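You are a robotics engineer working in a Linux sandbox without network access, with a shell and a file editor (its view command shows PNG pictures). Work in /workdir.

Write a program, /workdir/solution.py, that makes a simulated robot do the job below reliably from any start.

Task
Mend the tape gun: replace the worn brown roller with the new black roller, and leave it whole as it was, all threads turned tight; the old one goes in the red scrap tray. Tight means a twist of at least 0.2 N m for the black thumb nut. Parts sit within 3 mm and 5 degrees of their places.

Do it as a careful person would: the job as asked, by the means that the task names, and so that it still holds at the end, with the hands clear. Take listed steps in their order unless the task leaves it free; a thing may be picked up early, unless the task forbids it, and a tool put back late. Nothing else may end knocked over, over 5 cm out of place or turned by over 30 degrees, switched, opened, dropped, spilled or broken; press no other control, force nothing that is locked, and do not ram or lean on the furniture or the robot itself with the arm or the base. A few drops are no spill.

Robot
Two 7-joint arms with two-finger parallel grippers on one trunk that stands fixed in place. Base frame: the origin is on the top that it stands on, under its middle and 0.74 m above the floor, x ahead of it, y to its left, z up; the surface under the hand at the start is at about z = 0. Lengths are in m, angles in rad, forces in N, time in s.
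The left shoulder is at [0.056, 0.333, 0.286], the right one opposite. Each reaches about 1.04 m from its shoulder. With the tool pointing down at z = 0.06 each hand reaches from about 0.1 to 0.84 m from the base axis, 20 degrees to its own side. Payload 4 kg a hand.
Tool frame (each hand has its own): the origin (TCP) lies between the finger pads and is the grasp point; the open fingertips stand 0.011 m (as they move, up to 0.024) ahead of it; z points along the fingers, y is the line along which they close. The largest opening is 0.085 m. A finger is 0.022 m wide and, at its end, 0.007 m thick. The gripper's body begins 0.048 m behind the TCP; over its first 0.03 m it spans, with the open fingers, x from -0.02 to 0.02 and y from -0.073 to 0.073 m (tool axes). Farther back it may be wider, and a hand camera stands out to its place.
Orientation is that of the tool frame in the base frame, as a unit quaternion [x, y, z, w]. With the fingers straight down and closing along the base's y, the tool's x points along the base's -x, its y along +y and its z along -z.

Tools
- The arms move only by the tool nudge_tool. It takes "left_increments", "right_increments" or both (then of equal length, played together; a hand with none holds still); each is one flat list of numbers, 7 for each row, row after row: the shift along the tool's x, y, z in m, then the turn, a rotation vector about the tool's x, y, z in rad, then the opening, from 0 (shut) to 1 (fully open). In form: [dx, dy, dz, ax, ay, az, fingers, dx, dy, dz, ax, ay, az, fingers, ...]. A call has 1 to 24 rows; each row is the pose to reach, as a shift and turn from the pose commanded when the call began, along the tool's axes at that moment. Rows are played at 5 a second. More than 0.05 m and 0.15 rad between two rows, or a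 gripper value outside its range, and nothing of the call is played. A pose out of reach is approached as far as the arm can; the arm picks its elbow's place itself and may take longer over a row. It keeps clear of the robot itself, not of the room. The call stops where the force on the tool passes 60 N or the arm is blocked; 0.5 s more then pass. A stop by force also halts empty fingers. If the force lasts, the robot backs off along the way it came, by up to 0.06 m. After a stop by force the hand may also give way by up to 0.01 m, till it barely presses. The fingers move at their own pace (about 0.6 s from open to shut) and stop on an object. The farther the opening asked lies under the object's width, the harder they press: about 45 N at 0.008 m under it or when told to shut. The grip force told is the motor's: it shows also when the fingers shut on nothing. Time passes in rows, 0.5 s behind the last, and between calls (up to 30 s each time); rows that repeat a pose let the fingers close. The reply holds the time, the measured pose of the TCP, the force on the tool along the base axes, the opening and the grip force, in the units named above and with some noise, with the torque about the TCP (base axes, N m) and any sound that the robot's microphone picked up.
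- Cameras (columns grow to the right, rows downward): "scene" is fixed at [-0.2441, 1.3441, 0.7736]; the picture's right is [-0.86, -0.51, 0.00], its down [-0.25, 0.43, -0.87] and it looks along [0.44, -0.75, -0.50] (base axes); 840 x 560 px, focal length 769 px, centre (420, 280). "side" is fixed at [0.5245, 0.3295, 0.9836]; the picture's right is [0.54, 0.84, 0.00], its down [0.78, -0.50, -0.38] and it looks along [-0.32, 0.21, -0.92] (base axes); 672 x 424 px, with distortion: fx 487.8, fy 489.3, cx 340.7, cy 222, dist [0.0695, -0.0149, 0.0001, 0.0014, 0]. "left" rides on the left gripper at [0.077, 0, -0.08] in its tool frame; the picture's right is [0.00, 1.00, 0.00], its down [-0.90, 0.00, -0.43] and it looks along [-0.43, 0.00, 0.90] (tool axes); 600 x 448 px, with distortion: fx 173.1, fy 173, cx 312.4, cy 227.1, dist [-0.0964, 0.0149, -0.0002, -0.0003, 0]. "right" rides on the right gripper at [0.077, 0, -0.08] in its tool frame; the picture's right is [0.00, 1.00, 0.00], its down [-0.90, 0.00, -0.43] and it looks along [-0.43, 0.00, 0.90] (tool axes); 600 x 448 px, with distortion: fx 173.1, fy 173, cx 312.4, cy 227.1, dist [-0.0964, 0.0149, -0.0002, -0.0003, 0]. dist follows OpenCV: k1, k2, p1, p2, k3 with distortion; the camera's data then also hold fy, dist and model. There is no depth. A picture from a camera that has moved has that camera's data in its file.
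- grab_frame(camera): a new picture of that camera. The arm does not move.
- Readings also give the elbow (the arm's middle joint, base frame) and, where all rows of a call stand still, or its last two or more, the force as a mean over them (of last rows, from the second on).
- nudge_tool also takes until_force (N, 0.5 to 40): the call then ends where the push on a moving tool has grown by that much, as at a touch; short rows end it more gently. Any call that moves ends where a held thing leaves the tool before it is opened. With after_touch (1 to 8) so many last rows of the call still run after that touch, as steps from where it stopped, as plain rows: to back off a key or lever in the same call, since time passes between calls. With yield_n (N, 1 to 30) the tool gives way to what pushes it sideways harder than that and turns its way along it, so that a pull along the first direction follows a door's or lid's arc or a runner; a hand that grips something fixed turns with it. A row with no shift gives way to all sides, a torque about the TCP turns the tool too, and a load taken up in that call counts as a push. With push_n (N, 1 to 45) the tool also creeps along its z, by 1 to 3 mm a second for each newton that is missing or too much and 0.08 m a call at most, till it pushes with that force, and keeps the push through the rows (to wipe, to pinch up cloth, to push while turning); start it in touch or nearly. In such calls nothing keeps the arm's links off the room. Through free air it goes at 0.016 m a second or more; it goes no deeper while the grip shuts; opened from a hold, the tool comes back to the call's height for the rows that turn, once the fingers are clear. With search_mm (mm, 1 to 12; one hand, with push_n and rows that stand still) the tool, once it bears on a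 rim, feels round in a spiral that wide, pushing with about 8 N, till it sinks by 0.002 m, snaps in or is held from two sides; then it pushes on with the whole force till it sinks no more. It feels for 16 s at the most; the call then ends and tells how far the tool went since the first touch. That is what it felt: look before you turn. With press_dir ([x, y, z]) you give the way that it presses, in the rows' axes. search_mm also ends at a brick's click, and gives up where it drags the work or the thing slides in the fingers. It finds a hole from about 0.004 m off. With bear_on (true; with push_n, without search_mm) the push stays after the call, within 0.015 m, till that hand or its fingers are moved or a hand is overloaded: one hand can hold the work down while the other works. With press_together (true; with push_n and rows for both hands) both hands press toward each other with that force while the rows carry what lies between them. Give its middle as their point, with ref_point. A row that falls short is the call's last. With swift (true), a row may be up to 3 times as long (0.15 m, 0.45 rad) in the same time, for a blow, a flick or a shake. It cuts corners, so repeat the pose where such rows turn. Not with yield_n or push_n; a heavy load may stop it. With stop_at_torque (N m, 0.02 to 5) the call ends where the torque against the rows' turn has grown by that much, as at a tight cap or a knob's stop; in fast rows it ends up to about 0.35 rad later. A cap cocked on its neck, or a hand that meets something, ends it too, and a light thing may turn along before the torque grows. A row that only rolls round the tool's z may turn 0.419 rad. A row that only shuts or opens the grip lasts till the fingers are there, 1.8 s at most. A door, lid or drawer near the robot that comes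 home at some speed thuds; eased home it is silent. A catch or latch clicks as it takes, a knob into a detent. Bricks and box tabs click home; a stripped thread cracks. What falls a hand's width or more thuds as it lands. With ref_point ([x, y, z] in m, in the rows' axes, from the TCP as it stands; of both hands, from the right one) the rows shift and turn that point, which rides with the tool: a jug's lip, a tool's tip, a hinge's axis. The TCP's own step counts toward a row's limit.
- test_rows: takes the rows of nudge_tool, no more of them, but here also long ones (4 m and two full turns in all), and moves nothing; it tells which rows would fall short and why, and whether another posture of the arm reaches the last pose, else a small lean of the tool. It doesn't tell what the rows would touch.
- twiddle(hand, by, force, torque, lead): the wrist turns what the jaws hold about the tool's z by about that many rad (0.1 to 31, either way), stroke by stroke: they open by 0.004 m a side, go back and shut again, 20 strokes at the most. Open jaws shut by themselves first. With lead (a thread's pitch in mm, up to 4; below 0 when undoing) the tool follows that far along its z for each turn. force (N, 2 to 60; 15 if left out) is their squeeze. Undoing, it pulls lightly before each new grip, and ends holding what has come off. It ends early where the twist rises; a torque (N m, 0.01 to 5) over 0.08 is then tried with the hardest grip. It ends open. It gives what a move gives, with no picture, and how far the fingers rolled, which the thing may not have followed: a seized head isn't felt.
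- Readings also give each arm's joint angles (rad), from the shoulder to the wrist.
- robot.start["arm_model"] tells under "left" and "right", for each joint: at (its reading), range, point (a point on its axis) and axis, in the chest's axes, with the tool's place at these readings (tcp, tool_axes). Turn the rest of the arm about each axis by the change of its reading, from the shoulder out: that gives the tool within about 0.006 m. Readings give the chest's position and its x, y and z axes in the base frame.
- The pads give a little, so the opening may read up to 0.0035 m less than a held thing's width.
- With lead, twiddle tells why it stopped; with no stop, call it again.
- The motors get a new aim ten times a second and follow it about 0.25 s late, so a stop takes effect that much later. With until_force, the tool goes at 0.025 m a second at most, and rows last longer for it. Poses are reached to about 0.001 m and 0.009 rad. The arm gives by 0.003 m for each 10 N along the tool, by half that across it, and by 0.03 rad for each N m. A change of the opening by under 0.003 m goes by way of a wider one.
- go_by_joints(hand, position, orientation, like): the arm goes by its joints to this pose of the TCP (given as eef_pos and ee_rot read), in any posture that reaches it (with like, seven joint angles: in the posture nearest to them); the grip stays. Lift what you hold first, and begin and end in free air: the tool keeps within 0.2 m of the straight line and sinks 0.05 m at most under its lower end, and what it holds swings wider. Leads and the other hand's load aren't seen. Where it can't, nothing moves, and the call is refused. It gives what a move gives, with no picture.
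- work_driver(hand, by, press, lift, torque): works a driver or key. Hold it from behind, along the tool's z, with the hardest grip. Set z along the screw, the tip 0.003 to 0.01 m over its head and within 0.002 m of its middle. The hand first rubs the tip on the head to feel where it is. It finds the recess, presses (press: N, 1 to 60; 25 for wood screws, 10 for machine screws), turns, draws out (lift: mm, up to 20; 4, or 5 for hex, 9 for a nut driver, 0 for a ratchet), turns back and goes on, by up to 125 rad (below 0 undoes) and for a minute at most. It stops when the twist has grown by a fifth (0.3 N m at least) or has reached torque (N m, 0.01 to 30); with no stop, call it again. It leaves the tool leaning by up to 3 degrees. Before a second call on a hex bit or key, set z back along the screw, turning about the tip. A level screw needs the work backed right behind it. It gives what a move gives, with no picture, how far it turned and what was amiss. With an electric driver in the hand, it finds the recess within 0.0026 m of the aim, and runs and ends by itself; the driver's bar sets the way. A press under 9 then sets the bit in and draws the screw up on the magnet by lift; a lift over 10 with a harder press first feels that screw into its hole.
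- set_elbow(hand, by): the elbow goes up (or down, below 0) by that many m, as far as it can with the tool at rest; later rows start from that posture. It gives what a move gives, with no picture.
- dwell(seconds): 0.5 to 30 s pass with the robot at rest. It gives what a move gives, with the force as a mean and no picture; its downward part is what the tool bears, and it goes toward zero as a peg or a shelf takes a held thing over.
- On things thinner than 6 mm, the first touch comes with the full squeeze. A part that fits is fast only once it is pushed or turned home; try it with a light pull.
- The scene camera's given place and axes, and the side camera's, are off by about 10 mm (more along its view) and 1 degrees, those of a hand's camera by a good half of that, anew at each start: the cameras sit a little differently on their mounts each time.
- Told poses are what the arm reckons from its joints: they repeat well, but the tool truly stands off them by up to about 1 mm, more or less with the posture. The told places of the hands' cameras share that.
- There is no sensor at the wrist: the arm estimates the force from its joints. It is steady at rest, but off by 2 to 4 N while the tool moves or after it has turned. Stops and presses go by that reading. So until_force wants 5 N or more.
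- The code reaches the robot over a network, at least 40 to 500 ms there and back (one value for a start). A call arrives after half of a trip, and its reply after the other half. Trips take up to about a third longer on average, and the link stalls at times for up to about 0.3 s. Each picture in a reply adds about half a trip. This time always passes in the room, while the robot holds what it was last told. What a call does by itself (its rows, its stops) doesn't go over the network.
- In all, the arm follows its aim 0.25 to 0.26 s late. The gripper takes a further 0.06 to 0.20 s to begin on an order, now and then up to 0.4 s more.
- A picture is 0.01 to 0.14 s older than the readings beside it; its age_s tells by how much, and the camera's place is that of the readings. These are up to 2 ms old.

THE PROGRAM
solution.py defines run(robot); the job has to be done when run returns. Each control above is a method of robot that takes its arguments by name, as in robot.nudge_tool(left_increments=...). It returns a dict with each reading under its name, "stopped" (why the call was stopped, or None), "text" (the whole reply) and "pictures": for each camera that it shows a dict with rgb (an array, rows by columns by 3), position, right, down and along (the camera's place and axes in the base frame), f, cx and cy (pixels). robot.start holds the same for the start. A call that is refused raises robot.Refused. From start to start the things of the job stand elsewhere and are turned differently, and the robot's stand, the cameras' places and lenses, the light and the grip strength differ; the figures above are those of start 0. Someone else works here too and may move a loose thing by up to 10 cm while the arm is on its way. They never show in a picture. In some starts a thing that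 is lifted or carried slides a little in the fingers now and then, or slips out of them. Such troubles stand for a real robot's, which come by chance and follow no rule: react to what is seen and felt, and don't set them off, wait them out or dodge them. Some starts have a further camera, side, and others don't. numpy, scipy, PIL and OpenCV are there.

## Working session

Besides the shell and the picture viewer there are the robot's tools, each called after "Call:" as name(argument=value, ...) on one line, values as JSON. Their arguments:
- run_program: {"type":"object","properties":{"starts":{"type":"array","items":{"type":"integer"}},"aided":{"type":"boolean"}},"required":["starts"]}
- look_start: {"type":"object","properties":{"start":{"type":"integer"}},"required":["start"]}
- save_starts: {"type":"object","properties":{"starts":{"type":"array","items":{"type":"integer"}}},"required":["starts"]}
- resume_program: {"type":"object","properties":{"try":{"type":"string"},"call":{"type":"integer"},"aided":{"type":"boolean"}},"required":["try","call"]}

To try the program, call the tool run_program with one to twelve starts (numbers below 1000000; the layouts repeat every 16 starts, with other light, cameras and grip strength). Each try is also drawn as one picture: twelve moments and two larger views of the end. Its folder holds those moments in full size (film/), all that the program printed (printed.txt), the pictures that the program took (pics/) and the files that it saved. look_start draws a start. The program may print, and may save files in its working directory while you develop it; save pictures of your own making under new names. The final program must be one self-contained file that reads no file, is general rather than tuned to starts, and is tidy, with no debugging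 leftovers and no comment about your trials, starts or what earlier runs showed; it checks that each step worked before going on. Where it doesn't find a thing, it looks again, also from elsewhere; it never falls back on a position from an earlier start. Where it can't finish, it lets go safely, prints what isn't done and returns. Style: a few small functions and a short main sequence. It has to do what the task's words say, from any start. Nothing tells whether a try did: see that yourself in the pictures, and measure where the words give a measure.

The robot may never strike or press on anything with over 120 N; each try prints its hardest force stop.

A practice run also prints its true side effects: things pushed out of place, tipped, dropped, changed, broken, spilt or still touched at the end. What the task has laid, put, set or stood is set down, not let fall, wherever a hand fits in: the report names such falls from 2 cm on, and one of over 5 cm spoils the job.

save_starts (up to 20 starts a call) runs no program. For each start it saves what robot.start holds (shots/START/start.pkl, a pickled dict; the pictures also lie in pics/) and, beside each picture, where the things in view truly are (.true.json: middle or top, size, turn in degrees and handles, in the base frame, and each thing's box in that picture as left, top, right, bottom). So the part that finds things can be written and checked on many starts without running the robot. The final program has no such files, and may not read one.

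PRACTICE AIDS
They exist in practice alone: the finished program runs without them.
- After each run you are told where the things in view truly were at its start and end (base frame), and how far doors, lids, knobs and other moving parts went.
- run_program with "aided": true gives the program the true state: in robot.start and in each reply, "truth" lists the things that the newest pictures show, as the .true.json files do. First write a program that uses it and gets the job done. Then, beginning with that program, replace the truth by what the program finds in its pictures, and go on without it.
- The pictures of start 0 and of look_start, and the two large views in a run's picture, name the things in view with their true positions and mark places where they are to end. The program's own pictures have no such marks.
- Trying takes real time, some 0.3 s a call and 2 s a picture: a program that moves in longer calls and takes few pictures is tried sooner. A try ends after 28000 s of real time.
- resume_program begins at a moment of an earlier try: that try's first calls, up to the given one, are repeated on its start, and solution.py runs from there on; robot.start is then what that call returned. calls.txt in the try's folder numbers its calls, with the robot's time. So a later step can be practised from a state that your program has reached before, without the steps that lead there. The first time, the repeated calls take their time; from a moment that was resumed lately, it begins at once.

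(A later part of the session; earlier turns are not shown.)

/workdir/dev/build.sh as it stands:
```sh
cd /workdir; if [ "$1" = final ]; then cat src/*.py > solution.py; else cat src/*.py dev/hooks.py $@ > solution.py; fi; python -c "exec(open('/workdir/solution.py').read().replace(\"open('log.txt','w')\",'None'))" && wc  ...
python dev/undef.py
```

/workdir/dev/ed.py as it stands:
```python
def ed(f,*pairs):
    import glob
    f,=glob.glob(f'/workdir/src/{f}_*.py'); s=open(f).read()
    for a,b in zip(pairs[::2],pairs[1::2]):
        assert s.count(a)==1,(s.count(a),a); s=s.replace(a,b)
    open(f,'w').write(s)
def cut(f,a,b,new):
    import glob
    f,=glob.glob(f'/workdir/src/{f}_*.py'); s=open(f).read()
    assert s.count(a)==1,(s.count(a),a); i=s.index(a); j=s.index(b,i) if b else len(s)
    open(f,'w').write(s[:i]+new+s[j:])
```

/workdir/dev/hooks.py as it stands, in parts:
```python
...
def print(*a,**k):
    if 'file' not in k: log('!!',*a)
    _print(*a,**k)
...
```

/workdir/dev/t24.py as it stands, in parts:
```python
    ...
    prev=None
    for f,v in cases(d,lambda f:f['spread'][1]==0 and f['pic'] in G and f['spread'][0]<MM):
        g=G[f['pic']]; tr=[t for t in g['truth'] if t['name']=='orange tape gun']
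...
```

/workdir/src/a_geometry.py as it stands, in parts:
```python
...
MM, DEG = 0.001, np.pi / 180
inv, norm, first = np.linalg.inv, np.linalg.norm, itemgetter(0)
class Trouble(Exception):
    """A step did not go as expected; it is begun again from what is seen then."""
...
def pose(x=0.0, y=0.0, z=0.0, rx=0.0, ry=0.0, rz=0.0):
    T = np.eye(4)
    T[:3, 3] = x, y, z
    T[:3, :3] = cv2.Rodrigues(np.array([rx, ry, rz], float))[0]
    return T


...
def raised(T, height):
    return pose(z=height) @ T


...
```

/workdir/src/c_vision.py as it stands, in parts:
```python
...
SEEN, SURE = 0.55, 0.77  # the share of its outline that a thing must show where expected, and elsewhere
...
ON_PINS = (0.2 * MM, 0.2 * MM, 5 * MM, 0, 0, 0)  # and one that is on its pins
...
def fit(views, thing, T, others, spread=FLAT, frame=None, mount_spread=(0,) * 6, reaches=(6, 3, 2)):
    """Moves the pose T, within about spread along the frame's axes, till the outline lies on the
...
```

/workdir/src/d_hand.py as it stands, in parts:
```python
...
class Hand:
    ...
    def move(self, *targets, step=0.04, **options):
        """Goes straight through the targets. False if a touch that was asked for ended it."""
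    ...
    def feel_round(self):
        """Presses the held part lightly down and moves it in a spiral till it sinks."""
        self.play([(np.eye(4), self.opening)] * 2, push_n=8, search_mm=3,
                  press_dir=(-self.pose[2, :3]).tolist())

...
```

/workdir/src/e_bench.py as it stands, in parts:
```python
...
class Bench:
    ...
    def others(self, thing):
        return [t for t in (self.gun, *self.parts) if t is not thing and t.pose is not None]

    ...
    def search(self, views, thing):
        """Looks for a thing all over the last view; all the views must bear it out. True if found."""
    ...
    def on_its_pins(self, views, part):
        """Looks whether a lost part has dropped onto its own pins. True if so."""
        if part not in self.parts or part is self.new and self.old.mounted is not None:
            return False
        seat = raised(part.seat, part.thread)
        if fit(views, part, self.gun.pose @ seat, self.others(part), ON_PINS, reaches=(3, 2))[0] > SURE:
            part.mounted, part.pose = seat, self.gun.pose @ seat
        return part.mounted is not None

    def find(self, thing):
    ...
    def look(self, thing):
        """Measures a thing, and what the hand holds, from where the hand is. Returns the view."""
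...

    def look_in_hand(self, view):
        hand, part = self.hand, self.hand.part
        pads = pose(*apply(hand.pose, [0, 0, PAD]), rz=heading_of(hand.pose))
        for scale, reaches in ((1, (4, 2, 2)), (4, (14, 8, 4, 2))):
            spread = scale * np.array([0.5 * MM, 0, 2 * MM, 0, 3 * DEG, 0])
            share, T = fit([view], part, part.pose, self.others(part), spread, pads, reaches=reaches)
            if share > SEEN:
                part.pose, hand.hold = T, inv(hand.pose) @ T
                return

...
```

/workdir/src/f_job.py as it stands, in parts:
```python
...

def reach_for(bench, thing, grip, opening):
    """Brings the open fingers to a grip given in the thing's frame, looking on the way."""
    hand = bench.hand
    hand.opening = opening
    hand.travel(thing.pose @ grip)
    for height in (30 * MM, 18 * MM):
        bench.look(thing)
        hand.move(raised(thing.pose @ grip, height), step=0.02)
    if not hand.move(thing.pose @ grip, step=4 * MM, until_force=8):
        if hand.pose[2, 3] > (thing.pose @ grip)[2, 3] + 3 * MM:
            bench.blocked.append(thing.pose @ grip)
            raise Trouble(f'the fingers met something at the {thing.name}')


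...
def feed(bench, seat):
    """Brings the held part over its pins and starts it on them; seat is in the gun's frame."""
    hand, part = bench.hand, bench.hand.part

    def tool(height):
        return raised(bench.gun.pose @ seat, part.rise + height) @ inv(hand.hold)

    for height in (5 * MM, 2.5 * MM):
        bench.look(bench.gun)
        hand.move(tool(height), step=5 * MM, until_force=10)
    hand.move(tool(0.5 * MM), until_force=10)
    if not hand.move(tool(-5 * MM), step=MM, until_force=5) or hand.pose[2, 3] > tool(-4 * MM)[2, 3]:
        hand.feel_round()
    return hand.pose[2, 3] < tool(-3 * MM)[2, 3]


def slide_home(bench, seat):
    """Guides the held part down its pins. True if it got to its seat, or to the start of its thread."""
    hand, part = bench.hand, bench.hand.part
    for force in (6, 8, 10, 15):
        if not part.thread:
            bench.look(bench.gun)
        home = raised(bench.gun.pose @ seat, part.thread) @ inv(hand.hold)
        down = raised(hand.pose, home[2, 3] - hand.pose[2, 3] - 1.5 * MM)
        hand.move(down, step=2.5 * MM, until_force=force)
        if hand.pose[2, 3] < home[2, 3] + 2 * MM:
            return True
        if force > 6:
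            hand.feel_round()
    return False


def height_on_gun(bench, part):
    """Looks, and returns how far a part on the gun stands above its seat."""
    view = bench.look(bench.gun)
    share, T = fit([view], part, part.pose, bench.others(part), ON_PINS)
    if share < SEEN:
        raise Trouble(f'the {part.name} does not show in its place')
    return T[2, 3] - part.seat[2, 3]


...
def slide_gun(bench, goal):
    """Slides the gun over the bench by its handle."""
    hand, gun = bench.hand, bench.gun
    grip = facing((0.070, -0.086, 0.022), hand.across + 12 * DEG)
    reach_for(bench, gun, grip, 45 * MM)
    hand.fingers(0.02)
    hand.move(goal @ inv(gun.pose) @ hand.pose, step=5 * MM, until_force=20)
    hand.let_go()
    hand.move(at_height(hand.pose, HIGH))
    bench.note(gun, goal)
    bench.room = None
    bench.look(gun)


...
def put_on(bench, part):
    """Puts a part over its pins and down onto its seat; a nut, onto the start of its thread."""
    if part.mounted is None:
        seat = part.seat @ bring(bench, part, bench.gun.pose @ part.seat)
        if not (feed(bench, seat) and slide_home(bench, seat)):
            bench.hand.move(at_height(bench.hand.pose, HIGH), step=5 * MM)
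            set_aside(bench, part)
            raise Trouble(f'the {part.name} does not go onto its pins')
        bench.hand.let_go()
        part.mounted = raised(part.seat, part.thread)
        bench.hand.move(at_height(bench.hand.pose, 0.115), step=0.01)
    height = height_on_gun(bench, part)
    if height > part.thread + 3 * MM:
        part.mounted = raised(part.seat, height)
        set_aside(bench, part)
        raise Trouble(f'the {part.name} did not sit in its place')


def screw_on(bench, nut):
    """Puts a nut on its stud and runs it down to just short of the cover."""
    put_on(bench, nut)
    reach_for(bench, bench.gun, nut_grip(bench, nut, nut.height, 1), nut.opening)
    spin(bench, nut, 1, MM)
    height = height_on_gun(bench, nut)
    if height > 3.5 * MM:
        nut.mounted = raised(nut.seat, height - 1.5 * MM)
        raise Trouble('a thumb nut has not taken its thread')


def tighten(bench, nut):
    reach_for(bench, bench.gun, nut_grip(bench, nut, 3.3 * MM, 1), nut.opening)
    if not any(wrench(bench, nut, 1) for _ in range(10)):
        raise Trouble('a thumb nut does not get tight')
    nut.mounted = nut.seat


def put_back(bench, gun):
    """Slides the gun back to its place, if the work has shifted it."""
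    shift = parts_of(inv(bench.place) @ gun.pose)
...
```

```bash
cd /workdir && sed -n '/STEP put_back/,$p' runs/027_start77/log.txt | grep -v MOVED | cut -c1-200; grep -A4 "SLIDE " runs/02[4-7]*/log.txt | grep -v MOVED | cut -c6-140 | head -90
```

```text
[956 1298s] STEP put_back tape gun rt 2890
[957 1300s]  SLIDE (-7.0 -6.4)
[959 1302s]   p318 fit tape gun xyc 0.83 (237.8 112.1 0.0) -35.3d tilt 0.0 err (-0.2 -0.1 0.0) true -35d 0 
[961 1304s]   p319 fit tape gun xyc 0.54 (237.8 113.1 0.0) -35.8d tilt 0.0 err (-0.7 0.7 0.0) true -35d 0 
[968 1311s]   p321 fit tape gun xyc 0.89 (238.5 112.2 0.0) -35.6d tilt 0.0 err (0.2 -0.1 0.0) true -35d 0 
[968 1311s]   p321 fit tape gun xyc 0.89 (238.5 112.2 0.0) -35.6d tilt 0.0 err (0.2 -0.1 0.0) true -35d 0 
[968 1311s]   p321 fit tape gun xyc 0.89 (238.5 112.2 0.0) -35.6d tilt 0.0 err (0.2 -0.1 0.0) true -35d 0 
[968 1311s]   p321 fit tape gun xyc 0.89 (238.5 112.2 0.0) -35.6d tilt 0.0 err (0.2 -0.1 0.0) true -35d 0 
[968 1311s] !! put_back: the tape gun was not seen where it had been
[969 1315s]  SLIDE (-6.9 -6.7)
[971 1319s]   p322 fit tape gun xyc 0.81 (237.9 112.2 0.0) -35.3d tilt 0.0 err (-0.2 -0.0 0.0) true -35d 0 
[973 1321s]   p323 fit tape gun xyc 0.50 (238.4 113.5 0.0) -36.3d tilt 0.0 err (-0.6 0.8 0.0) true -35d 0 
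[980 1328s]   p325 fit tape gun xyc 0.89 (238.3 112.1 0.0) -35.6d tilt 0.0 err (0.0 -0.2 0.0) true -35d 0 
[980 1328s]   p325 fit tape gun xyc 0.89 (238.3 112.1 0.0) -35.5d tilt 0.0 err (0.0 -0.2 0.0) true -35d 0 
[980 1328s]   p325 fit tape gun xyc 0.89 (238.3 112.1 0.0) -35.6d tilt 0.0 err (0.0 -0.2 0.0) true -35d 0 
[980 1328s]   p325 fit tape gun xyc 0.89 (238.3 112.1 0.0) -35.6d tilt 0.0 err (0.0 -0.2 0.0) true -35d 0 
[980 1328s] !! put_back: the tape gun was not seen where it had been
[981 1332s]  SLIDE (-6.8 -6.6)
[983 1336s]   p326 fit tape gun xyc 0.82 (238.0 112.3 0.0) -35.4d tilt 0.0 err (-0.2 0.1 0.0) true -35d 0 
[985 1338s]   p327 fit tape gun xyc 0.56 (237.6 113.6 0.0) -36.1d tilt 0.0 err (-1.2 1.0 0.0) true -35d 0 
[992 1349s]   p328 fit tape gun xyc 0.83 (232.7 105.8 0.0) -5.4d tilt 0.0 err (-0.2 -0.5 0.0) true -5d 0 
[992 1349s] STEP withdraw rt 2967
[994 1353s] END rt 2971
026_start28/log.txt:[927 1155s]  SLIDE (5.0 -3.8)
026_start28/log.txt-[929 1157s]   p315 fit tape gun xyc 0.96 (295.0 276.3 0.0) -71.9d tilt 0.0 err (-0.2 -0.0 0.0) true -72d 0 
026_start28/log.txt-[931 1159s]   p316 fit tape gun xyc 1.00 (295.3 276.0 0.0) -71.8d tilt 0.0 err (0.1 -0.4 0.0) true -72d 0 

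026_start48/log.txt:[60 112s]  SLIDE (20.0 20.0)
026_start48/log.txt-[62 117s]   p22 fit tape gun xyc 0.97 (219.3 506.6 0.0) 6.3d tilt 0.0 err (-0.8 -0.2 0.0) true 6d 0 
026_start48/log.txt-[64 119s]   p23 fit tape gun xyc 1.00 (219.3 506.8 0.0) 6.2d tilt 0.0 err (-0.8 -0.1 0.0) true 6d 0 

026_start48/log.txt:[959 1324s]  SLIDE (-28.4 -21.4)
026_start48/log.txt-[961 1326s]   p326 fit tape gun xyc 0.97 (247.4 527.8 0.0) -20.8d tilt 0.0 err (-0.6 0.7 0.0) true -21d 0 
026_start48/log.txt-[963 1329s]   p327 fit tape gun xyc 1.00 (247.4 527.8 0.0) -20.9d tilt 0.0 err (-0.6 0.6 0.0) true -21d 0 

026_start49/log.txt:[175 284s]  SLIDE (-10.0 -10.0)
026_start49/log.txt-[177 288s]   p59 fit tape gun xyc 0.97 (279.9 300.0 0.0) 2.9d tilt 0.0 err (-0.6 0.8 0.0) true 3d 0 
026_start49/log.txt-[179 290s]   p60 fit tape gun xyc 1.00 (279.9 299.9 0.0) 2.8d tilt 0.0 err (-0.6 0.6 0.0) true 3d 0 

026_start54/log.txt:[940 1328s]  SLIDE (-6.2 -0.7)
026_start54/log.txt-[942 1330s]   p319 fit tape gun xyc 0.95 (335.9 225.5 0.0) -48.0d tilt 0.0 err (-0.3 -0.6 0.0) true -48d 0 
026_start54/log.txt-[944 1332s]   p320 fit tape gun xyc 1.00 (336.1 225.6 0.0) -48.2d tilt 0.0 err (-0.2 -0.6 0.0) true -48d 0 

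026_start55/log.txt:[60 97s]  SLIDE (20.0 -20.0)
026_start55/log.txt-[62 101s]   p22 fit tape gun xyc 0.99 (181.1 205.0 0.0) -5.0d tilt 0.0 err (0.5 0.2 0.0) true -5d 0 
026_start55/log.txt-[64 103s]   p23 fit tape gun xyc 1.00 (181.1 205.0 0.0) -5.0d tilt 0.0 err (0.4 0.1 0.0) true -5d 0 

026_start55/log.txt:[1157 1492s]  SLIDE (-23.0 47.7)
026_start55/log.txt-[1159 1494s]   p375 fit tape gun xyc 0.99 (203.8 156.9 0.0) -0.3d tilt 0.0 err (0.7 -0.4 0.0) true 0d 0 
026_start55/log.txt-[1161 1496s]   p376 fit tape gun xyc 1.00 (203.9 157.0 0.0) -0.3d tilt 0.0 err (0.9 -0.4 0.0) true 0d 0 

026_start56/log.txt:[60 90s]  SLIDE (40.0 -10.0)
026_start56/log.txt-[62 95s]   p22 fit tape gun xyc 0.99 (190.9 302.8 0.0) 1.0d tilt 0.0 err (0.6 -0.3 0.0) true 1d 0 
026_start56/log.txt-[64 96s]   p23 fit tape gun xyc 1.00 (191.2 303.0 0.0) 1.0d tilt 0.0 err (0.8 -0.1 0.0) true 1d 0 

026_start56/log.txt:[1003 1148s]  SLIDE (-51.3 22.5)
026_start56/log.txt-[1005 1150s]   p336 fit tape gun xyc 0.99 (242.3 280.0 0.0) -9.1d tilt 0.0 err (1.1 -0.6 0.0) true -9d 0 
026_start56/log.txt-[1007 1152s]   p337 fit tape gun xyc 1.00 (242.2 280.2 0.0) -9.1d tilt 0.0 err (1.0 -0.3 0.0) true -9d 0 

026_start58/log.txt:[60 118s]  SLIDE (10.0 20.0)
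026_start58/log.txt-[62 123s]   p22 fit tape gun xyc 0.99 (230.5 497.2 0.0) 1.4d tilt 0.0 err (1.3 -0.6 0.0) true 1d 0 
026_start58/log.txt-[64 125s]   p23 fit tape gun xyc 1.00 (230.7 497.1 0.0) 1.5d tilt 0.0 err (1.6 -0.6 0.0) true 1d 0 

026_start60/log.txt:[973 1259s]  SLIDE (3.0 0.8)
026_start60/log.txt-[975 1261s]   p327 fit tape gun xyc 0.96 (296.7 272.1 0.0) -64.9d tilt 0.0 err (-0.8 -0.1 0.0) true -65d 0 
026_start60/log.txt-[977 1263s]   p328 fit tape gun xyc 1.00 (296.6 271.7 0.0) -64.8d tilt 0.0 err (-0.9 -0.5 0.0) true -65d 0 

027_start65/log.txt:[68 113s]  SLIDE (-10.0 -10.0)
027_start65/log.txt-[70 118s]   p22 fit tape gun xyc 0.98 (279.9 299.6 0.0) 0.1d tilt 0.0 err (1.1 0.6 0.0) true 0d 0 
027_start65/log.txt-[72 120s]   p23 fit tape gun xyc 1.00 (280.1 299.5 0.0) 0.1d tilt 0.0 err (1.2 0.5 0.0) true 0d 0 

027_start65/log.txt:[1031 1633s]  SLIDE (-7.7 2.1)
027_start65/log.txt-[1033 1635s]   p334 fit tape gun xyc 0.99 (287.1 296.8 0.0) -17.1d tilt 0.0 err (1.1 0.5 0.0) true -17d 0 
027_start65/log.txt-[1035 1637s]   p335 fit tape gun xyc 1.00 (287.0 296.8 0.0) -17.0d tilt 0.0 err (1.1 0.5 0.0) true -17d 0 

027_start68/log.txt:[970 1350s]  SLIDE (4.3 20.1)
027_start68/log.txt-[972 1352s]   p317 fit tape gun xyc 0.99 (259.7 -96.1 0.0) -7.0d tilt 0.0 err (-0.2 1.2 0.0) true -7d 0 
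027_start68/log.txt-[974 1354s]   p318 fit tape gun xyc 1.00 (259.8 -95.8 0.0) -7.1d tilt 0.0 err (-0.1 1.4 0.0) true -7d 0 

027_start69/log.txt:[68 106s]  SLIDE (50.0 10.0)
027_start69/log.txt-[70 110s]   p22 fit tape gun xyc 0.97 (176.3 268.8 0.0) 0.7d tilt 0.0 err (-1.3 -0.7 0.0) true 0d 0 
027_start69/log.txt-[72 112s]   p23 fit tape gun xyc 0.99 (176.4 268.8 0.0) 0.5d tilt 0.0 err (-1.3 -0.9 0.0) true 0d 0 

027_start69/log.txt:[984 1338s]  SLIDE (-56.3 -17.8)
027_start69/log.txt-[986 1340s]   p324 fit tape gun xyc 0.97 (231.5 285.7 0.0) -13.5d tilt 0.0 err (-0.8 -0.7 0.0) true -14d 0 
027_start69/log.txt-[988 1342s]   p325 fit tape gun xyc 0.99 (232.0 285.9 0.0) -13.6d tilt 0.0 err (-0.3 -0.6 0.0) true -14d 0 

027_start71/log.txt:[68 96s]  SLIDE (20.0 -20.0)
027_start71/log.txt-[70 101s]   p22 fit tape gun xyc 0.98 (179.8 204.5 0.0) -4.9d tilt 0.0 err (-0.7 -0.2 0.0) true -5d 0 
027_start71/log.txt-[72 102s]   p23 fit tape gun xyc 1.00 (180.2 204.6 0.0) -4.9d tilt 0.0 err (-0.4 -0.2 0.0) true -5d 0 

027_start71/log.txt:[995 1270s]  SLIDE (-40.3 44.0)
027_start71/log.txt-[997 1272s]   p326 fit tape gun xyc 0.99 (219.4 160.0 0.0) -6.6d tilt 0.0 err (-1.2 -0.3 0.0) true -7d 0 
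027_start71/log.txt-[999 1274s]   p327 fit tape gun xyc 1.00 (219.8 160.0 0.0) -6.6d tilt 0.0 err (-0.8 -0.4 0.0) true -7d 0 

027_start74/log.txt:[68 96s]  SLIDE (10.0 20.0)
027_start74/log.txt-[70 101s]   p22 fit tape gun xyc 0.97 (231.0 497.6 0.0) 1.4d tilt 0.0 err (0.7 -0.2 0.0) true 1d 0 
027_start74/log.txt-[72 103s]   p23 fit tape gun xyc 1.00 (230.9 497.9 0.0) 1.3d tilt 0.0 err (0.6 0.1 0.0) true 1d 0 

027_start74/log.txt:[987 1182s]  SLIDE (-21.3 -21.1)
027_start74/log.txt-[989 1184s]   p325 fit tape gun xyc 0.98 (252.0 518.3 0.0) -21.4d tilt 0.0 err (0.6 -0.3 0.0) true -21d 0 
027_start74/log.txt-[991 1186s]   p326 fit tape gun xyc 1.00 (252.1 518.3 0.0) -21.4d tilt 0.0 err (0.7 -0.3 0.0) true -21d 0 

027_start75/log.txt:[824 1048s]  SLIDE (0.0 -10.0)
027_start75/log.txt-[826 1051s]   p261 fit tape gun xyc 0.85 (228.0 141.3 0.0) -25.4d tilt 0.0 err (0.2 -0.1 0.0) true -26d 0 
027_start75/log.txt-[828 1053s]   p262 fit tape gun xyc 0.75 (228.1 141.7 0.0) -24.8d tilt 0.0 err (0.8 0.8 0.0) true -26d 0 

027_start75/log.txt:[1000 1199s]  SLIDE (-23.2 -6.0)
027_start75/log.txt-[1002 1201s]   p330 fit tape gun xyc 0.85 (236.8 127.8 0.0) -11.7d tilt 0.0 err (-0.1 -1.1 0.0) true -12d 0 
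027_start75/log.txt-[1004 1203s]   p331 fit tape gun xyc 0.85 (236.4 128.6 0.0) -10.5d tilt 0.0 err (0.3 0.7 0.0) true -12d 0 

027_start77/log.txt:[957 1300s]  SLIDE (-7.0 -6.4)
027_start77/log.txt-[959 1302s]   p318 fit tape gun xyc 0.83 (237.8 112.1 0.0) -35.3d tilt 0.0 err (-0.2 -0.1 0.0) true -35d 0 
```

```bash
cd /workdir && cp -r src src_bak_027 && cat > /tmp/e1.py <<'E'
exec(open('dev/ed.py').read())
ed('e', '''    def look_in_hand(self, view):
        hand, part''', '''    def look_in_hand(self, view):
        """Measures how the held part sits in the fingers, allowing for a slip if need be."""
        hand, part''',
'''        for scale, reaches in ((1, (4, 2, 2)), (4, (14, 8, 4, 2))):
            spread = scale * np.array([0.5 * MM, 0, 2 * MM, 0, 3 * DEG, 0])
''','''        for slip, reaches in ((1, (4, 2, 2)), (5, (14, 8, 4, 2))):
            spread = slip * 0.6 * MM, 0.8 * MM, slip * 1.5 * MM, 0, slip * 2.5 * DEG, 0
''')
ed('f','''def reach_for(bench, thing, grip, opening):
    """Brings the open fingers to a grip given in the thing's frame, looking on the way."""''',
'''def reach_for(bench, thing, grip, opening, halts=(30 * MM, 18 * MM)):
    """Brings the open fingers to a grip given in the thing's frame, with a look before each halt."""''',
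'    for height in (30 * MM, 18 * MM):','    for height in halts:',
'reach_for(bench, gun, grip, 45 * MM)','reach_for(bench, gun, grip, 48 * MM, halts=[25 * MM])',
'''    if not hand.move(tool(-5 * MM), step=MM, until_force=5) or hand.pose[2, 3] > tool(-4 * MM)[2, 3]:
        hand.feel_round()
    return hand.pose[2, 3] < tool(-3 * MM)[2, 3]
''','''    for force in (5, 8):
        hand.move(tool(-5 * MM), step=MM, until_force=force)
        if hand.pose[2, 3] < tool(-3.5 * MM)[2, 3]:
            return True
    hand.feel_round()
    return hand.pose[2, 3] < tool(-3 * MM)[2, 3]
''',
'''        if not part.thread:
            bench.look(bench.gun)
        home =''','''        bench.look(bench.gun)
        if norm((part.pose - bench.gun.pose @ seat)[:2, 3]) > 7 * MM:
            break
        home =''',
'''    if share < SEEN:
        raise Trouble(f'the {part.name} does not show''','''    if share < SEEN:
        part.mounted = part.pose = None
        raise Trouble(f'the {part.name} does not show''',
'if height > part.thread + 3 * MM:','if height > part.thread + 4.5 * MM:',
'''    height = height_on_gun(bench, nut)
    if height > 3.5 * MM:
        nut.mounted = raised(nut.seat, height - 1.5 * MM)
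        raise Trouble('a thumb nut has not taken its thread')
''','''    if height_on_gun(bench, nut) > 4 * MM:
        tighten(bench, nut)  # it has not taken its thread, and needs the pressure for that
''',
'''def tighten(bench, nut):
''','''def tighten(bench, nut):
    """Turns a nut till it drags the pressed-down gun round with it."""
''',
'''    nut.mounted = nut.seat

''','''    nut.mounted = nut.seat
    if height_on_gun(bench, nut) > 4 * MM:
        raise Trouble('a thumb nut has jammed above the cover')

''')
ed('e','''        seat = raised(part.seat, part.thread)
        if fit(views, part, self.gun.pose @ seat, self.others(part), ON_PINS, reaches=(3, 2))[0] > SURE:
            part.mounted, part.pose = seat, self.gun.pose @ seat
        return part.mounted is not None
''','''        top = raised(self.gun.pose @ part.seat, part.thread)
        share, T = fit(views, part, top, self.others(part), ON_PINS, reaches=(3, 2))
        if share > SURE:
            height = np.clip(T[2, 3] - part.seat[2, 3] - MM, 0, part.thread)
            part.mounted, part.pose = raised(part.seat, height), T
        return share > SURE
''')
E
python /tmp/e1.py && sed -i "s/f\['spread'\]\[1\]==0/f['spread'][3]==0 and f['spread'][4]>0/" dev/t23.py dev/t24.py && sh dev/build.sh && grep -h "SLIDE_HOME" -B3 runs/02[4-7]*/log.txt | grep -A2 "fit blue guard xzb" | grep -v "^--\|call\|MOVED" | python -c "
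import sys,re,numpy as np
g=None;o=[]
for l in sys.stdin:
    m=re.search(r'fit (blue guard|tape gun) \w+ \S+ \((\S+) (\S+)',l)
    if m and m[1][0]=='b': g=np.array([float(m[2]),float(m[3])])
    elif m and g is not None: o.append(round(float(np.linalg.norm(g-[float(m[2]),float(m[3])])),1)); g=None
print(sorted(o))"
```

```text
1327 solution.py
[0.2, 0.3, 0.3, 0.3, 0.3, 0.5, 0.5, 0.6, 0.6, 0.6, 0.6, 0.8, 0.8, 0.9, 1.0, 1.0, 1.1, 1.5, 1.6, 6.4]
```

```bash
cd /workdir && sed -i 's/@ seat)\[:2, 3\]) > 7 \* MM/@ seat)[:2, 3]) > 8 * MM/' src/f_job.py && sh dev/build.sh
```

```text
1327 solution.py
```

Call:
run_program(starts=[67,80,81,82,83,86,88,89,90,91,92,93], aided=true)

```text
start 67: the program ran to its end; ended at 1187 s after 969 calls; force stops 0; side effects: none; picture: runs/028_start67/film.png
truly, at the start (base frame, m): orange tape gun middle [0.283, 0.228, 0.036], turned -5.0 degrees; new black roller middle [0.275, 0.444, 0.023], turned -133.0 degrees; blue guard middle [0.214, 0.269, 0.029], turned -5.0 degrees; orange side cover middle [0.219, 0.262, 0.063], turned -5.0 degrees; black thumb nut middle [0.233, 0.303, 0.065], turned -5.0 degrees; black thumb nut middle [0.226, 0.219, 0.065], turned -5.0 degrees; worn brown roller middle [0.204, 0.261, 0.027], turned -5.0 degrees; red scrap tray top [0.195, 0.022, 0.004], turned -86.0 degrees; tape gun leaflet middle [0.523, 0.245, 0.133], turned -90.0 degrees; red scrap tray middle [0.195, 0.022, 0.011], turned -86.0 degrees; green spares tray middle [0.176, 0.444, 0.011], turned -102.0 degrees
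truly, at the end (base frame, m): orange tape gun middle [0.285, 0.228, 0.036], turned -6.0 degrees; new black roller middle [0.206, 0.264, 0.027], turned -124.0 degrees; blue guard middle [0.217, 0.271, 0.029], turned -6.0 degrees; orange side cover middle [0.221, 0.264, 0.063], turned -7.0 degrees; black thumb nut middle [0.237, 0.305, 0.065], turned -16.0 degrees; black thumb nut middle [0.228, 0.221, 0.065], turned -29.0 degrees; worn brown roller middle [0.195, 0.022, 0.027], turned -8.0 degrees; red scrap tray top [0.195, 0.022, 0.004], turned -86.0 degrees; tape gun leaflet middle [0.523, 0.245, 0.133], turned -90.0 degrees; green spares tray middle [0.176, 0.444, 0.011], turned -102.0 degrees; red scrap tray middle [0.195, 0.022, 0.011], turned -86.0 degrees

start 80: the program ran to its end; ended at 1021 s after 786 calls; force stops 0; side effects: none; picture: runs/028_start80/film.png
truly, at the start (base frame, m): orange tape gun middle [0.279, 0.484, 0.036], turned 6.0 degrees; new black roller middle [0.384, 0.752, 0.023], turned -38.0 degrees; blue guard middle [0.203, 0.511, 0.029], turned 6.0 degrees; orange side cover middle [0.209, 0.505, 0.063], turned 6.0 degrees; black thumb nut middle [0.215, 0.548, 0.065], turned 6.0 degrees; black thumb nut middle [0.225, 0.465, 0.065], turned 6.0 degrees; worn brown roller middle [0.194, 0.502, 0.027], turned 6.0 degrees; red scrap tray top [0.256, 0.27, 0.004], turned -102.0 degrees; thermal printer middle [0.31, -0.075, 0.068], turned -90.0 degrees; green spares tray middle [0.245, 0.718, 0.011], turned -104.0 degrees; red scrap tray middle [0.256, 0.27, 0.011], turned -102.0 degrees; green plug middle [0.14, -0.161, 0.005], turned 0.0 degrees
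truly, at the end (base frame, m): orange tape gun middle [0.311, 0.545, 0.036], turned 10.0 degrees; new black roller middle [0.225, 0.557, 0.027], turned -12.0 degrees; blue guard middle [0.235, 0.568, 0.029], turned 10.0 degrees; orange side cover middle [0.24, 0.563, 0.063], turned 10.0 degrees; black thumb nut middle [0.244, 0.606, 0.067], turned 77.0 degrees; black thumb nut middle [0.259, 0.523, 0.065], turned 11.0 degrees; worn brown roller middle [0.256, 0.27, 0.027], turned -25.0 degrees; red scrap tray top [0.256, 0.27, 0.004], turned -102.0 degrees; small computer middle [0.295, -0.4, 0.036], turned -90.0 degrees; green spares tray middle [0.279, 0.782, 0.011], turned -103.0 degrees; thermal printer middle [0.31, -0.075, 0.068], turned -90.0 degrees; tape gun leaflet middle [0.576, 0.409, 0.133], turned -105.0 degrees; postal scale middle [0.3, -0.565, 0.04], turned -90.0 degrees; red scrap tray middle [0.256, 0.27, 0.011], turned -102.0 degrees
screw_on: the thumb nut does not show in its place
screw_on: the tape gun was not seen where it had been
screw_on: the tape gun was not seen where it had been
screw_on: the tape gun was not seen where it had been
screw_on: the tape gun was not seen where it had been
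screw_on: the tape gun was not seen where it had been
Not done: screw on the thumb nut
Not done: tighten the thumb nut
Not done: tighten the thumb nut
Not done: put back the tape gun

start 81: the program ran to its end; ended at 1263 s after 1013 calls; force stops 0; side effects: none; picture: runs/028_start81/film.png
truly, at the start (base frame, m): orange tape gun middle [0.335, 0.27, 0.036], turned 0.0 degrees; new black roller middle [0.277, 0.474, 0.027], turned -134.0 degrees; blue guard middle [0.263, 0.305, 0.029], turned 0.0 degrees; orange side cover middle [0.268, 0.299, 0.063], turned 0.0 degrees; black thumb nut middle [0.278, 0.341, 0.065], turned 0.0 degrees; black thumb nut middle [0.279, 0.257, 0.065], turned 0.0 degrees; worn brown roller middle [0.253, 0.297, 0.027], turned 0.0 degrees; red scrap tray top [0.211, 0.065, 0.004], turned -113.0 degrees; red scrap tray middle [0.211, 0.065, 0.011], turned -113.0 degrees; tape gun leaflet middle [0.561, 0.247, 0.133], turned -88.0 degrees; green spares tray middle [0.242, 0.485, 0.011], turned -72.0 degrees; thermal printer middle [0.31, -0.275, 0.068], turned -90.0 degrees
truly, at the end (base frame, m): orange tape gun middle [0.334, 0.269, 0.036], turned -1.0 degrees; new black roller middle [0.252, 0.298, 0.027], turned -115.0 degrees; blue guard middle [0.262, 0.305, 0.029], turned 0.0 degrees; orange side cover middle [0.267, 0.298, 0.063], turned -1.0 degrees; black thumb nut middle [0.279, 0.341, 0.065], turned -8.0 degrees; black thumb nut middle [0.278, 0.257, 0.065], turned -13.0 degrees; worn brown roller middle [0.211, 0.065, 0.027], turned -7.0 degrees; red scrap tray top [0.211, 0.065, 0.004], turned -113.0 degrees; tape gun leaflet middle [0.561, 0.247, 0.133], turned -88.0 degrees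; red scrap tray middle [0.211, 0.065, 0.011], turned -113.0 degrees; green spares tray middle [0.242, 0.485, 0.011], turned -72.0 degrees
tighten: the thumb nut does not show in its place

start 82: the program ran to its end; ended at 1243 s after 971 calls; force stops 0; side effects: none; picture: runs/028_start82/film.png
truly, at the start (base frame, m): orange tape gun middle [0.19, 0.078, 0.036], turned -5.0 degrees; new black roller middle [0.144, 0.261, 0.023], turned 107.0 degrees; blue guard middle [0.121, 0.119, 0.029], turned -5.0 degrees; orange side cover middle [0.125, 0.112, 0.063], turned -5.0 degrees; black thumb nut middle [0.14, 0.153, 0.065], turned -5.0 degrees; black thumb nut middle [0.133, 0.069, 0.065], turned -5.0 degrees; worn brown roller middle [0.11, 0.111, 0.027], turned -5.0 degrees; red scrap tray top [0.288, -0.172, 0.004], turned -88.0 degrees; tape gun leaflet middle [0.557, 0.091, 0.133], turned -84.0 degrees; red scrap tray middle [0.288, -0.172, 0.011], turned -88.0 degrees; green spares tray middle [0.264, 0.33, 0.011], turned -92.0 degrees
truly, at the end (base frame, m): orange tape gun middle [0.19, 0.078, 0.036], turned -6.0 degrees; new black roller middle [0.111, 0.113, 0.027], turned 146.0 degrees; blue guard middle [0.122, 0.121, 0.029], turned -6.0 degrees; orange side cover middle [0.125, 0.113, 0.063], turned -6.0 degrees; black thumb nut middle [0.141, 0.154, 0.065], turned -17.0 degrees; black thumb nut middle [0.133, 0.071, 0.065], turned -24.0 degrees; worn brown roller middle [0.287, -0.172, 0.027], turned -28.0 degrees; red scrap tray top [0.288, -0.172, 0.004], turned -88.0 degrees; green spares tray middle [0.264, 0.33, 0.011], turned -92.0 degrees; red scrap tray middle [0.288, -0.172, 0.011], turned -88.0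 degrees

start 83: the program ran to its end; ended at 1133 s after 989 calls; force stops 0; side effects: none; picture: runs/028_start83/film.png
truly, at the start (base frame, m): orange tape gun middle [0.283, 0.228, 0.036], turned -5.0 degrees; new black roller middle [0.275, 0.444, 0.023], turned -133.0 degrees; blue guard middle [0.214, 0.269, 0.029], turned -5.0 degrees; orange side cover middle [0.219, 0.262, 0.063], turned -5.0 degrees; black thumb nut middle [0.233, 0.303, 0.065], turned -5.0 degrees; black thumb nut middle [0.226, 0.219, 0.065], turned -5.0 degrees; worn brown roller middle [0.203, 0.261, 0.027], turned -5.0 degrees; red scrap tray top [0.195, 0.022, 0.004], turned -85.0 degrees; tape gun leaflet middle [0.523, 0.245, 0.133], turned -90.0 degrees; red scrap tray middle [0.195, 0.022, 0.011], turned -85.0 degrees; green spares tray middle [0.176, 0.444, 0.011], turned -102.0 degrees; thermal printer middle [0.26, -0.325, 0.068], turned -90.0 degrees
truly, at the end (base frame, m): orange tape gun middle [0.283, 0.228, 0.036], turned -5.0 degrees; new black roller middle [0.204, 0.263, 0.027], turned -124.0 degrees; blue guard middle [0.215, 0.27, 0.029], turned -5.0 degrees; orange side cover middle [0.219, 0.263, 0.063], turned -5.0 degrees; black thumb nut middle [0.234, 0.304, 0.065], turned -21.0 degrees; black thumb nut middle [0.226, 0.22, 0.065], turned -12.0 degrees; worn brown roller middle [0.196, 0.022, 0.027], turned -10.0 degrees; red scrap tray top [0.195, 0.022, 0.004], turned -86.0 degrees; tape gun leaflet middle [0.523, 0.245, 0.133], turned -90.0 degrees; green spares tray middle [0.176, 0.444, 0.011], turned -102.0 degrees; red scrap tray middle [0.195, 0.022, 0.011], turned -86.0 degrees
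tighten: the thumb nut does not show in its place

start 86: the program ran to its end; ended at 1465 s after 989 calls; force stops 0; side effects: none; picture: runs/028_start86/film.png
truly, at the start (base frame, m): orange tape gun middle [0.357, 0.168, 0.036], turned -37.0 degrees; new black roller middle [0.473, 0.466, 0.023], turned -71.0 degrees; blue guard middle [0.322, 0.24, 0.029], turned -37.0 degrees; orange side cover middle [0.322, 0.232, 0.063], turned -37.0 degrees; black thumb nut middle [0.356, 0.259, 0.065], turned -37.0 degrees; black thumb nut middle [0.305, 0.192, 0.065], turned -37.0 degrees; worn brown roller middle [0.309, 0.239, 0.027], turned -37.0 degrees; red scrap tray top [0.109, 0.095, 0.004], turned -159.0 degrees; tape gun leaflet middle [0.534, -0.021, 0.133], turned -134.0 degrees; red scrap tray middle [0.109, 0.095, 0.011], turned -159.0 degrees; green spares tray middle [0.508, 0.379, 0.011], turned -145.0 degrees
truly, at the end (base frame, m): orange tape gun middle [0.358, 0.169, 0.036], turned -38.0 degrees; new black roller middle [0.31, 0.241, 0.027], turned -124.0 degrees; blue guard middle [0.323, 0.241, 0.029], turned -38.0 degrees; orange side cover middle [0.322, 0.232, 0.063], turned -37.0 degrees; black thumb nut middle [0.357, 0.259, 0.065], turned -22.0 degrees; black thumb nut middle [0.306, 0.193, 0.065], turned -59.0 degrees; worn brown roller middle [0.109, 0.095, 0.027], turned -68.0 degrees; red scrap tray top [0.109, 0.095, 0.004], turned -159.0 degrees; tape gun leaflet middle [0.534, -0.021, 0.133], turned -134.0 degrees; green spares tray middle [0.508, 0.379, 0.011], turned -145.0 degrees; red scrap tray middle [0.109, 0.095, 0.011], turned -159.0 degrees
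screw_on: the thumb nut was not seen where it had been

start 88: the program ran to its end; ended at 1262 s after 1061 calls; force stops 0; side effects: none; picture: runs/028_start88/film.png
truly, at the start (base frame, m): orange tape gun middle [0.247, 0.275, 0.036], turned 1.0 degrees; new black roller middle [0.268, 0.464, 0.027], turned 70.0 degrees; blue guard middle [0.174, 0.31, 0.029], turned 1.0 degrees; orange side cover middle [0.179, 0.303, 0.063], turned 1.0 degrees; black thumb nut middle [0.19, 0.346, 0.065], turned 1.0 degrees; black thumb nut middle [0.191, 0.262, 0.065], turned 1.0 degrees; worn brown roller middle [0.165, 0.301, 0.027], turned 1.0 degrees; red scrap tray top [0.214, 0.063, 0.004], turned -105.0 degrees; tape gun leaflet middle [0.575, 0.356, 0.133], turned -86.0 degrees; red scrap tray middle [0.214, 0.063, 0.011], turned -105.0 degrees; green spares tray middle [0.251, 0.492, 0.011], turned -105.0 degrees; thermal printer middle [0.31, -0.275, 0.068], turned -90.0 degrees
truly, at the end (base frame, m): orange tape gun middle [0.247, 0.275, 0.036], turned 0.0 degrees; new black roller middle [0.165, 0.302, 0.027], turned 83.0 degrees; blue guard middle [0.175, 0.31, 0.029], turned 1.0 degrees; orange side cover middle [0.18, 0.304, 0.063], turned 1.0 degrees; black thumb nut middle [0.191, 0.346, 0.065], turned -11.0 degrees; black thumb nut middle [0.191, 0.262, 0.065], turned -7.0 degrees; worn brown roller middle [0.214, 0.063, 0.027], turned 1.0 degrees; red scrap tray top [0.214, 0.063, 0.004], turned -105.0 degrees; red scrap tray middle [0.214, 0.063, 0.011], turned -105.0 degrees; green spares tray middle [0.251, 0.491, 0.011], turned -105.0 degrees; tape gun leaflet middle [0.575, 0.356, 0.133], turned -86.0 degrees
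tighten: the right hand did not get where it was sent
tighten: the right hand did not get where it was sent
tighten: the right hand did not get where it was sent

start 89: the program ran to its end; ended at 1323 s after 975 calls; force stops 0; side effects: none; picture: runs/028_start89/film.png
truly, at the start (base frame, m): orange tape gun middle [0.214, 0.076, 0.036], turned -9.0 degrees; new black roller middle [0.188, 0.264, 0.023], turned 147.0 degrees; blue guard middle [0.148, 0.123, 0.029], turned -9.0 degrees; orange side cover middle [0.152, 0.115, 0.063], turned -9.0 degrees; black thumb nut middle [0.17, 0.155, 0.065], turned -9.0 degrees; black thumb nut middle [0.156, 0.072, 0.065], turned -9.0 degrees; worn brown roller middle [0.137, 0.116, 0.027], turned -9.0 degrees; red scrap tray top [0.292, -0.167, 0.004], turned -83.0 degrees; tape gun leaflet middle [0.486, 0.092, 0.133], turned -86.0 degrees; red scrap tray middle [0.292, -0.167, 0.011], turned -83.0 degrees; green spares tray middle [0.309, 0.297, 0.011], turned -89.0 degrees
truly, at the end (base frame, m): orange tape gun middle [0.202, 0.069, 0.036], turned -14.0 degrees; new black roller middle [0.129, 0.115, 0.027], turned 133.0 degrees; blue guard middle [0.141, 0.121, 0.029], turned -14.0 degrees; orange side cover middle [0.143, 0.114, 0.063], turned -14.0 degrees; black thumb nut middle [0.165, 0.152, 0.065], turned -20.0 degrees; black thumb nut middle [0.145, 0.07, 0.065], turned -26.0 degrees; worn brown roller middle [0.291, -0.167, 0.027], turned -39.0 degrees; red scrap tray top [0.291, -0.167, 0.004], turned -83.0 degrees; tape gun leaflet middle [0.486, 0.092, 0.133], turned -86.0 degrees; green spares tray middle [0.309, 0.297, 0.011], turned -89.0 degrees; red scrap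 tray middle [0.291, -0.167, 0.011], turned -83.0 degrees
put_on: the side cover was not seen where it had been

start 90: the program ran to its end; ended at 1238 s after 1018 calls; force stops 0; side effects: none; picture: runs/028_start90/film.png
truly, at the start (base frame, m): orange tape gun middle [0.287, 0.47, 0.036], turned 1.0 degrees; new black roller middle [0.406, 0.624, 0.023], turned 14.0 degrees; blue guard middle [0.214, 0.504, 0.029], turned 1.0 degrees; orange side cover middle [0.219, 0.497, 0.063], turned 1.0 degrees; black thumb nut middle [0.229, 0.54, 0.065], turned 1.0 degrees; black thumb nut middle [0.231, 0.456, 0.065], turned 1.0 degrees; worn brown roller middle [0.204, 0.495, 0.027], turned 1.0 degrees; red scrap tray top [0.298, 0.248, 0.004], turned -66.0 degrees; tape gun leaflet middle [0.56, 0.41, 0.133], turned -89.0 degrees; thermal printer middle [0.31, -0.075, 0.068], turned -90.0 degrees; green spares tray middle [0.235, 0.699, 0.011], turned -65.0 degrees; red scrap tray middle [0.298, 0.248, 0.011], turned -66.0 degrees
truly, at the end (base frame, m): orange tape gun middle [0.288, 0.47, 0.036], turned 1.0 degrees; new black roller middle [0.205, 0.496, 0.027], turned -46.0 degrees; blue guard middle [0.215, 0.504, 0.029], turned 1.0 degrees; orange side cover middle [0.219, 0.498, 0.063], turned 1.0 degrees; black thumb nut middle [0.23, 0.54, 0.065], turned -15.0 degrees; black thumb nut middle [0.232, 0.456, 0.065], turned -20.0 degrees; worn brown roller middle [0.299, 0.248, 0.027], turned -21.0 degrees; red scrap tray top [0.298, 0.248, 0.004], turned -66.0 degrees; small computer middle [0.295, -0.4, 0.036], turned -90.0 degrees; green spares tray middle [0.235, 0.699, 0.011], turned -65.0 degrees; thermal printer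 middle [0.31, -0.075, 0.068], turned -90.0 degrees; tape gun leaflet middle [0.56, 0.41, 0.133], turned -89.0 degrees; red scrap tray middle [0.298, 0.248, 0.011], turned -66.0 degrees; postal scale middle [0.3, -0.565, 0.04], turned -90.0 degrees

start 91: the program ran to its end; ended at 1028 s after 813 calls; force stops 0; side effects: none; picture: runs/028_start91/film.png
truly, at the start (base frame, m): orange tape gun middle [0.269, 0.093, 0.036], turned -1.0 degrees; new black roller middle [0.189, 0.244, 0.023], turned -141.0 degrees; blue guard middle [0.197, 0.129, 0.029], turned -1.0 degrees; orange side cover middle [0.202, 0.123, 0.063], turned -1.0 degrees; black thumb nut middle [0.213, 0.165, 0.065], turned -1.0 degrees; black thumb nut middle [0.212, 0.081, 0.065], turned -1.0 degrees; worn brown roller middle [0.187, 0.121, 0.027], turned -1.0 degrees; red scrap tray top [0.288, -0.147, 0.004], turned -58.0 degrees; green spares tray middle [0.307, 0.295, 0.011], turned -98.0 degrees; red scrap tray middle [0.288, -0.147, 0.011], turned -58.0 degrees; tape gun leaflet middle [0.591, 0.179, 0.133], turned -79.0 degrees
truly, at the end (base frame, m): orange tape gun middle [0.258, 0.101, 0.036], turned 12.0 degrees; new black roller middle [0.172, 0.111, 0.027], turned -128.0 degrees; blue guard middle [0.181, 0.121, 0.029], turned 12.0 degrees; orange side cover middle [0.187, 0.116, 0.063], turned 12.0 degrees; black thumb nut middle [0.189, 0.159, 0.067], turned 124.0 degrees; black thumb nut middle [0.374, 0.06, 0.007], turned 30.0 degrees; worn brown roller middle [0.287, -0.147, 0.027], turned -27.0 degrees; red scrap tray top [0.288, -0.147, 0.004], turned -58.0 degrees; green spares tray middle [0.307, 0.295, 0.011], turned -98.0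 degrees; red scrap tray middle [0.288, -0.147, 0.011], turned -58.0 degrees; tape gun leaflet middle [0.591, 0.179, 0.133], turned -79.0 degrees
screw_on: the thumb nut was not seen where it had been
screw_on: the thumb nut was not seen where it had been
screw_on: the thumb nut was not seen where it had been
screw_on: the thumb nut was not seen where it had been
screw_on: the fingers met something at the thumb nut
screw_on: the thumb nut was not seen where it had been
Not done: screw on the thumb nut
Not done: tighten the thumb nut
Not done: tighten the thumb nut
Not done: put back the tape gun

start 92: the program ran to its end; ended at 1213 s after 1063 calls; force stops 0; side effects: none; picture: runs/028_start92/film.png
truly, at the start (base frame, m): orange tape gun middle [0.312, 0.21, 0.036], turned -52.0 degrees; new black roller middle [0.335, 0.397, 0.023], turned 65.0 degrees; blue guard middle [0.296, 0.289, 0.029], turned -52.0 degrees; orange side cover middle [0.294, 0.281, 0.063], turned -52.0 degrees; black thumb nut middle [0.334, 0.298, 0.065], turned -52.0 degrees; black thumb nut middle [0.268, 0.247, 0.065], turned -52.0 degrees; worn brown roller middle [0.284, 0.292, 0.027], turned -52.0 degrees; red scrap tray top [0.138, 0.087, 0.004], turned -111.0 degrees; tape gun leaflet middle [0.566, 0.05, 0.133], turned -153.0 degrees; green spares tray middle [0.478, 0.371, 0.011], turned -151.0 degrees; red scrap tray middle [0.138, 0.087, 0.011], turned -111.0 degrees
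truly, at the end (base frame, m): orange tape gun middle [0.312, 0.212, 0.036], turned -53.0 degrees; new black roller middle [0.285, 0.294, 0.027], turned 87.0 degrees; blue guard middle [0.298, 0.291, 0.029], turned -53.0 degrees; orange side cover middle [0.295, 0.282, 0.063], turned -52.0 degrees; black thumb nut middle [0.335, 0.299, 0.065], turned -67.0 degrees; black thumb nut middle [0.268, 0.249, 0.065], turned -72.0 degrees; worn brown roller middle [0.138, 0.087, 0.027], turned -36.0 degrees; red scrap tray top [0.138, 0.087, 0.004], turned -111.0 degrees; red scrap tray middle [0.138, 0.087, 0.011], turned -111.0 degrees; tape gun leaflet middle [0.566, 0.05, 0.133], turned -153.0 degrees; green spares tray middle [0.478, 0.371, 0.011], turned -151.0 degrees
put_on: the new roller slipped out of the fingers
put_on: the new roller slipped out of the fingers
screw_on: the tape gun was not seen where it had been

start 93: the program ran to its end; ended at 1325 s after 983 calls; force stops 0; side effects: none; picture: runs/028_start93/film.png
truly, at the start (base frame, m): orange tape gun middle [0.285, 0.073, 0.036], turned -4.0 degrees; new black roller middle [0.323, 0.405, 0.023], turned -39.0 degrees; blue guard middle [0.216, 0.114, 0.029], turned -4.0 degrees; orange side cover middle [0.22, 0.107, 0.063], turned -4.0 degrees; black thumb nut middle [0.234, 0.148, 0.065], turned -4.0 degrees; black thumb nut middle [0.228, 0.064, 0.065], turned -4.0 degrees; worn brown roller middle [0.205, 0.106, 0.027], turned -4.0 degrees; red scrap tray top [0.291, -0.146, 0.004], turned -109.0 degrees; tape gun leaflet middle [0.563, 0.02, 0.133], turned -88.0 degrees; red scrap tray middle [0.291, -0.146, 0.011], turned -109.0 degrees; green spares tray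 middle [0.249, 0.274, 0.011], turned -87.0 degrees
truly, at the end (base frame, m): orange tape gun middle [0.286, 0.072, 0.036], turned -5.0 degrees; new black roller middle [0.206, 0.107, 0.027], turned -89.0 degrees; blue guard middle [0.217, 0.114, 0.029], turned -5.0 degrees; orange side cover middle [0.221, 0.107, 0.063], turned -5.0 degrees; black thumb nut middle [0.236, 0.148, 0.065], turned -19.0 degrees; black thumb nut middle [0.229, 0.064, 0.065], turned -25.0 degrees; worn brown roller middle [0.291, -0.147, 0.027], turned -20.0 degrees; red scrap tray top [0.291, -0.146, 0.004], turned -109.0 degrees; thermal printer middle [0.31, -0.475, 0.068], turned -90.0 degrees; green spares tray middle [0.249, 0.274, 0.011], turned -87.0 degrees; tape gun leaflet middle [0.563, 0.02, 0.133], turned -88.0 degrees; red scrap tray middle [0.291, -0.146, 0.011], turned -109.0 degrees
put_on: the side cover was not seen where it had been
```

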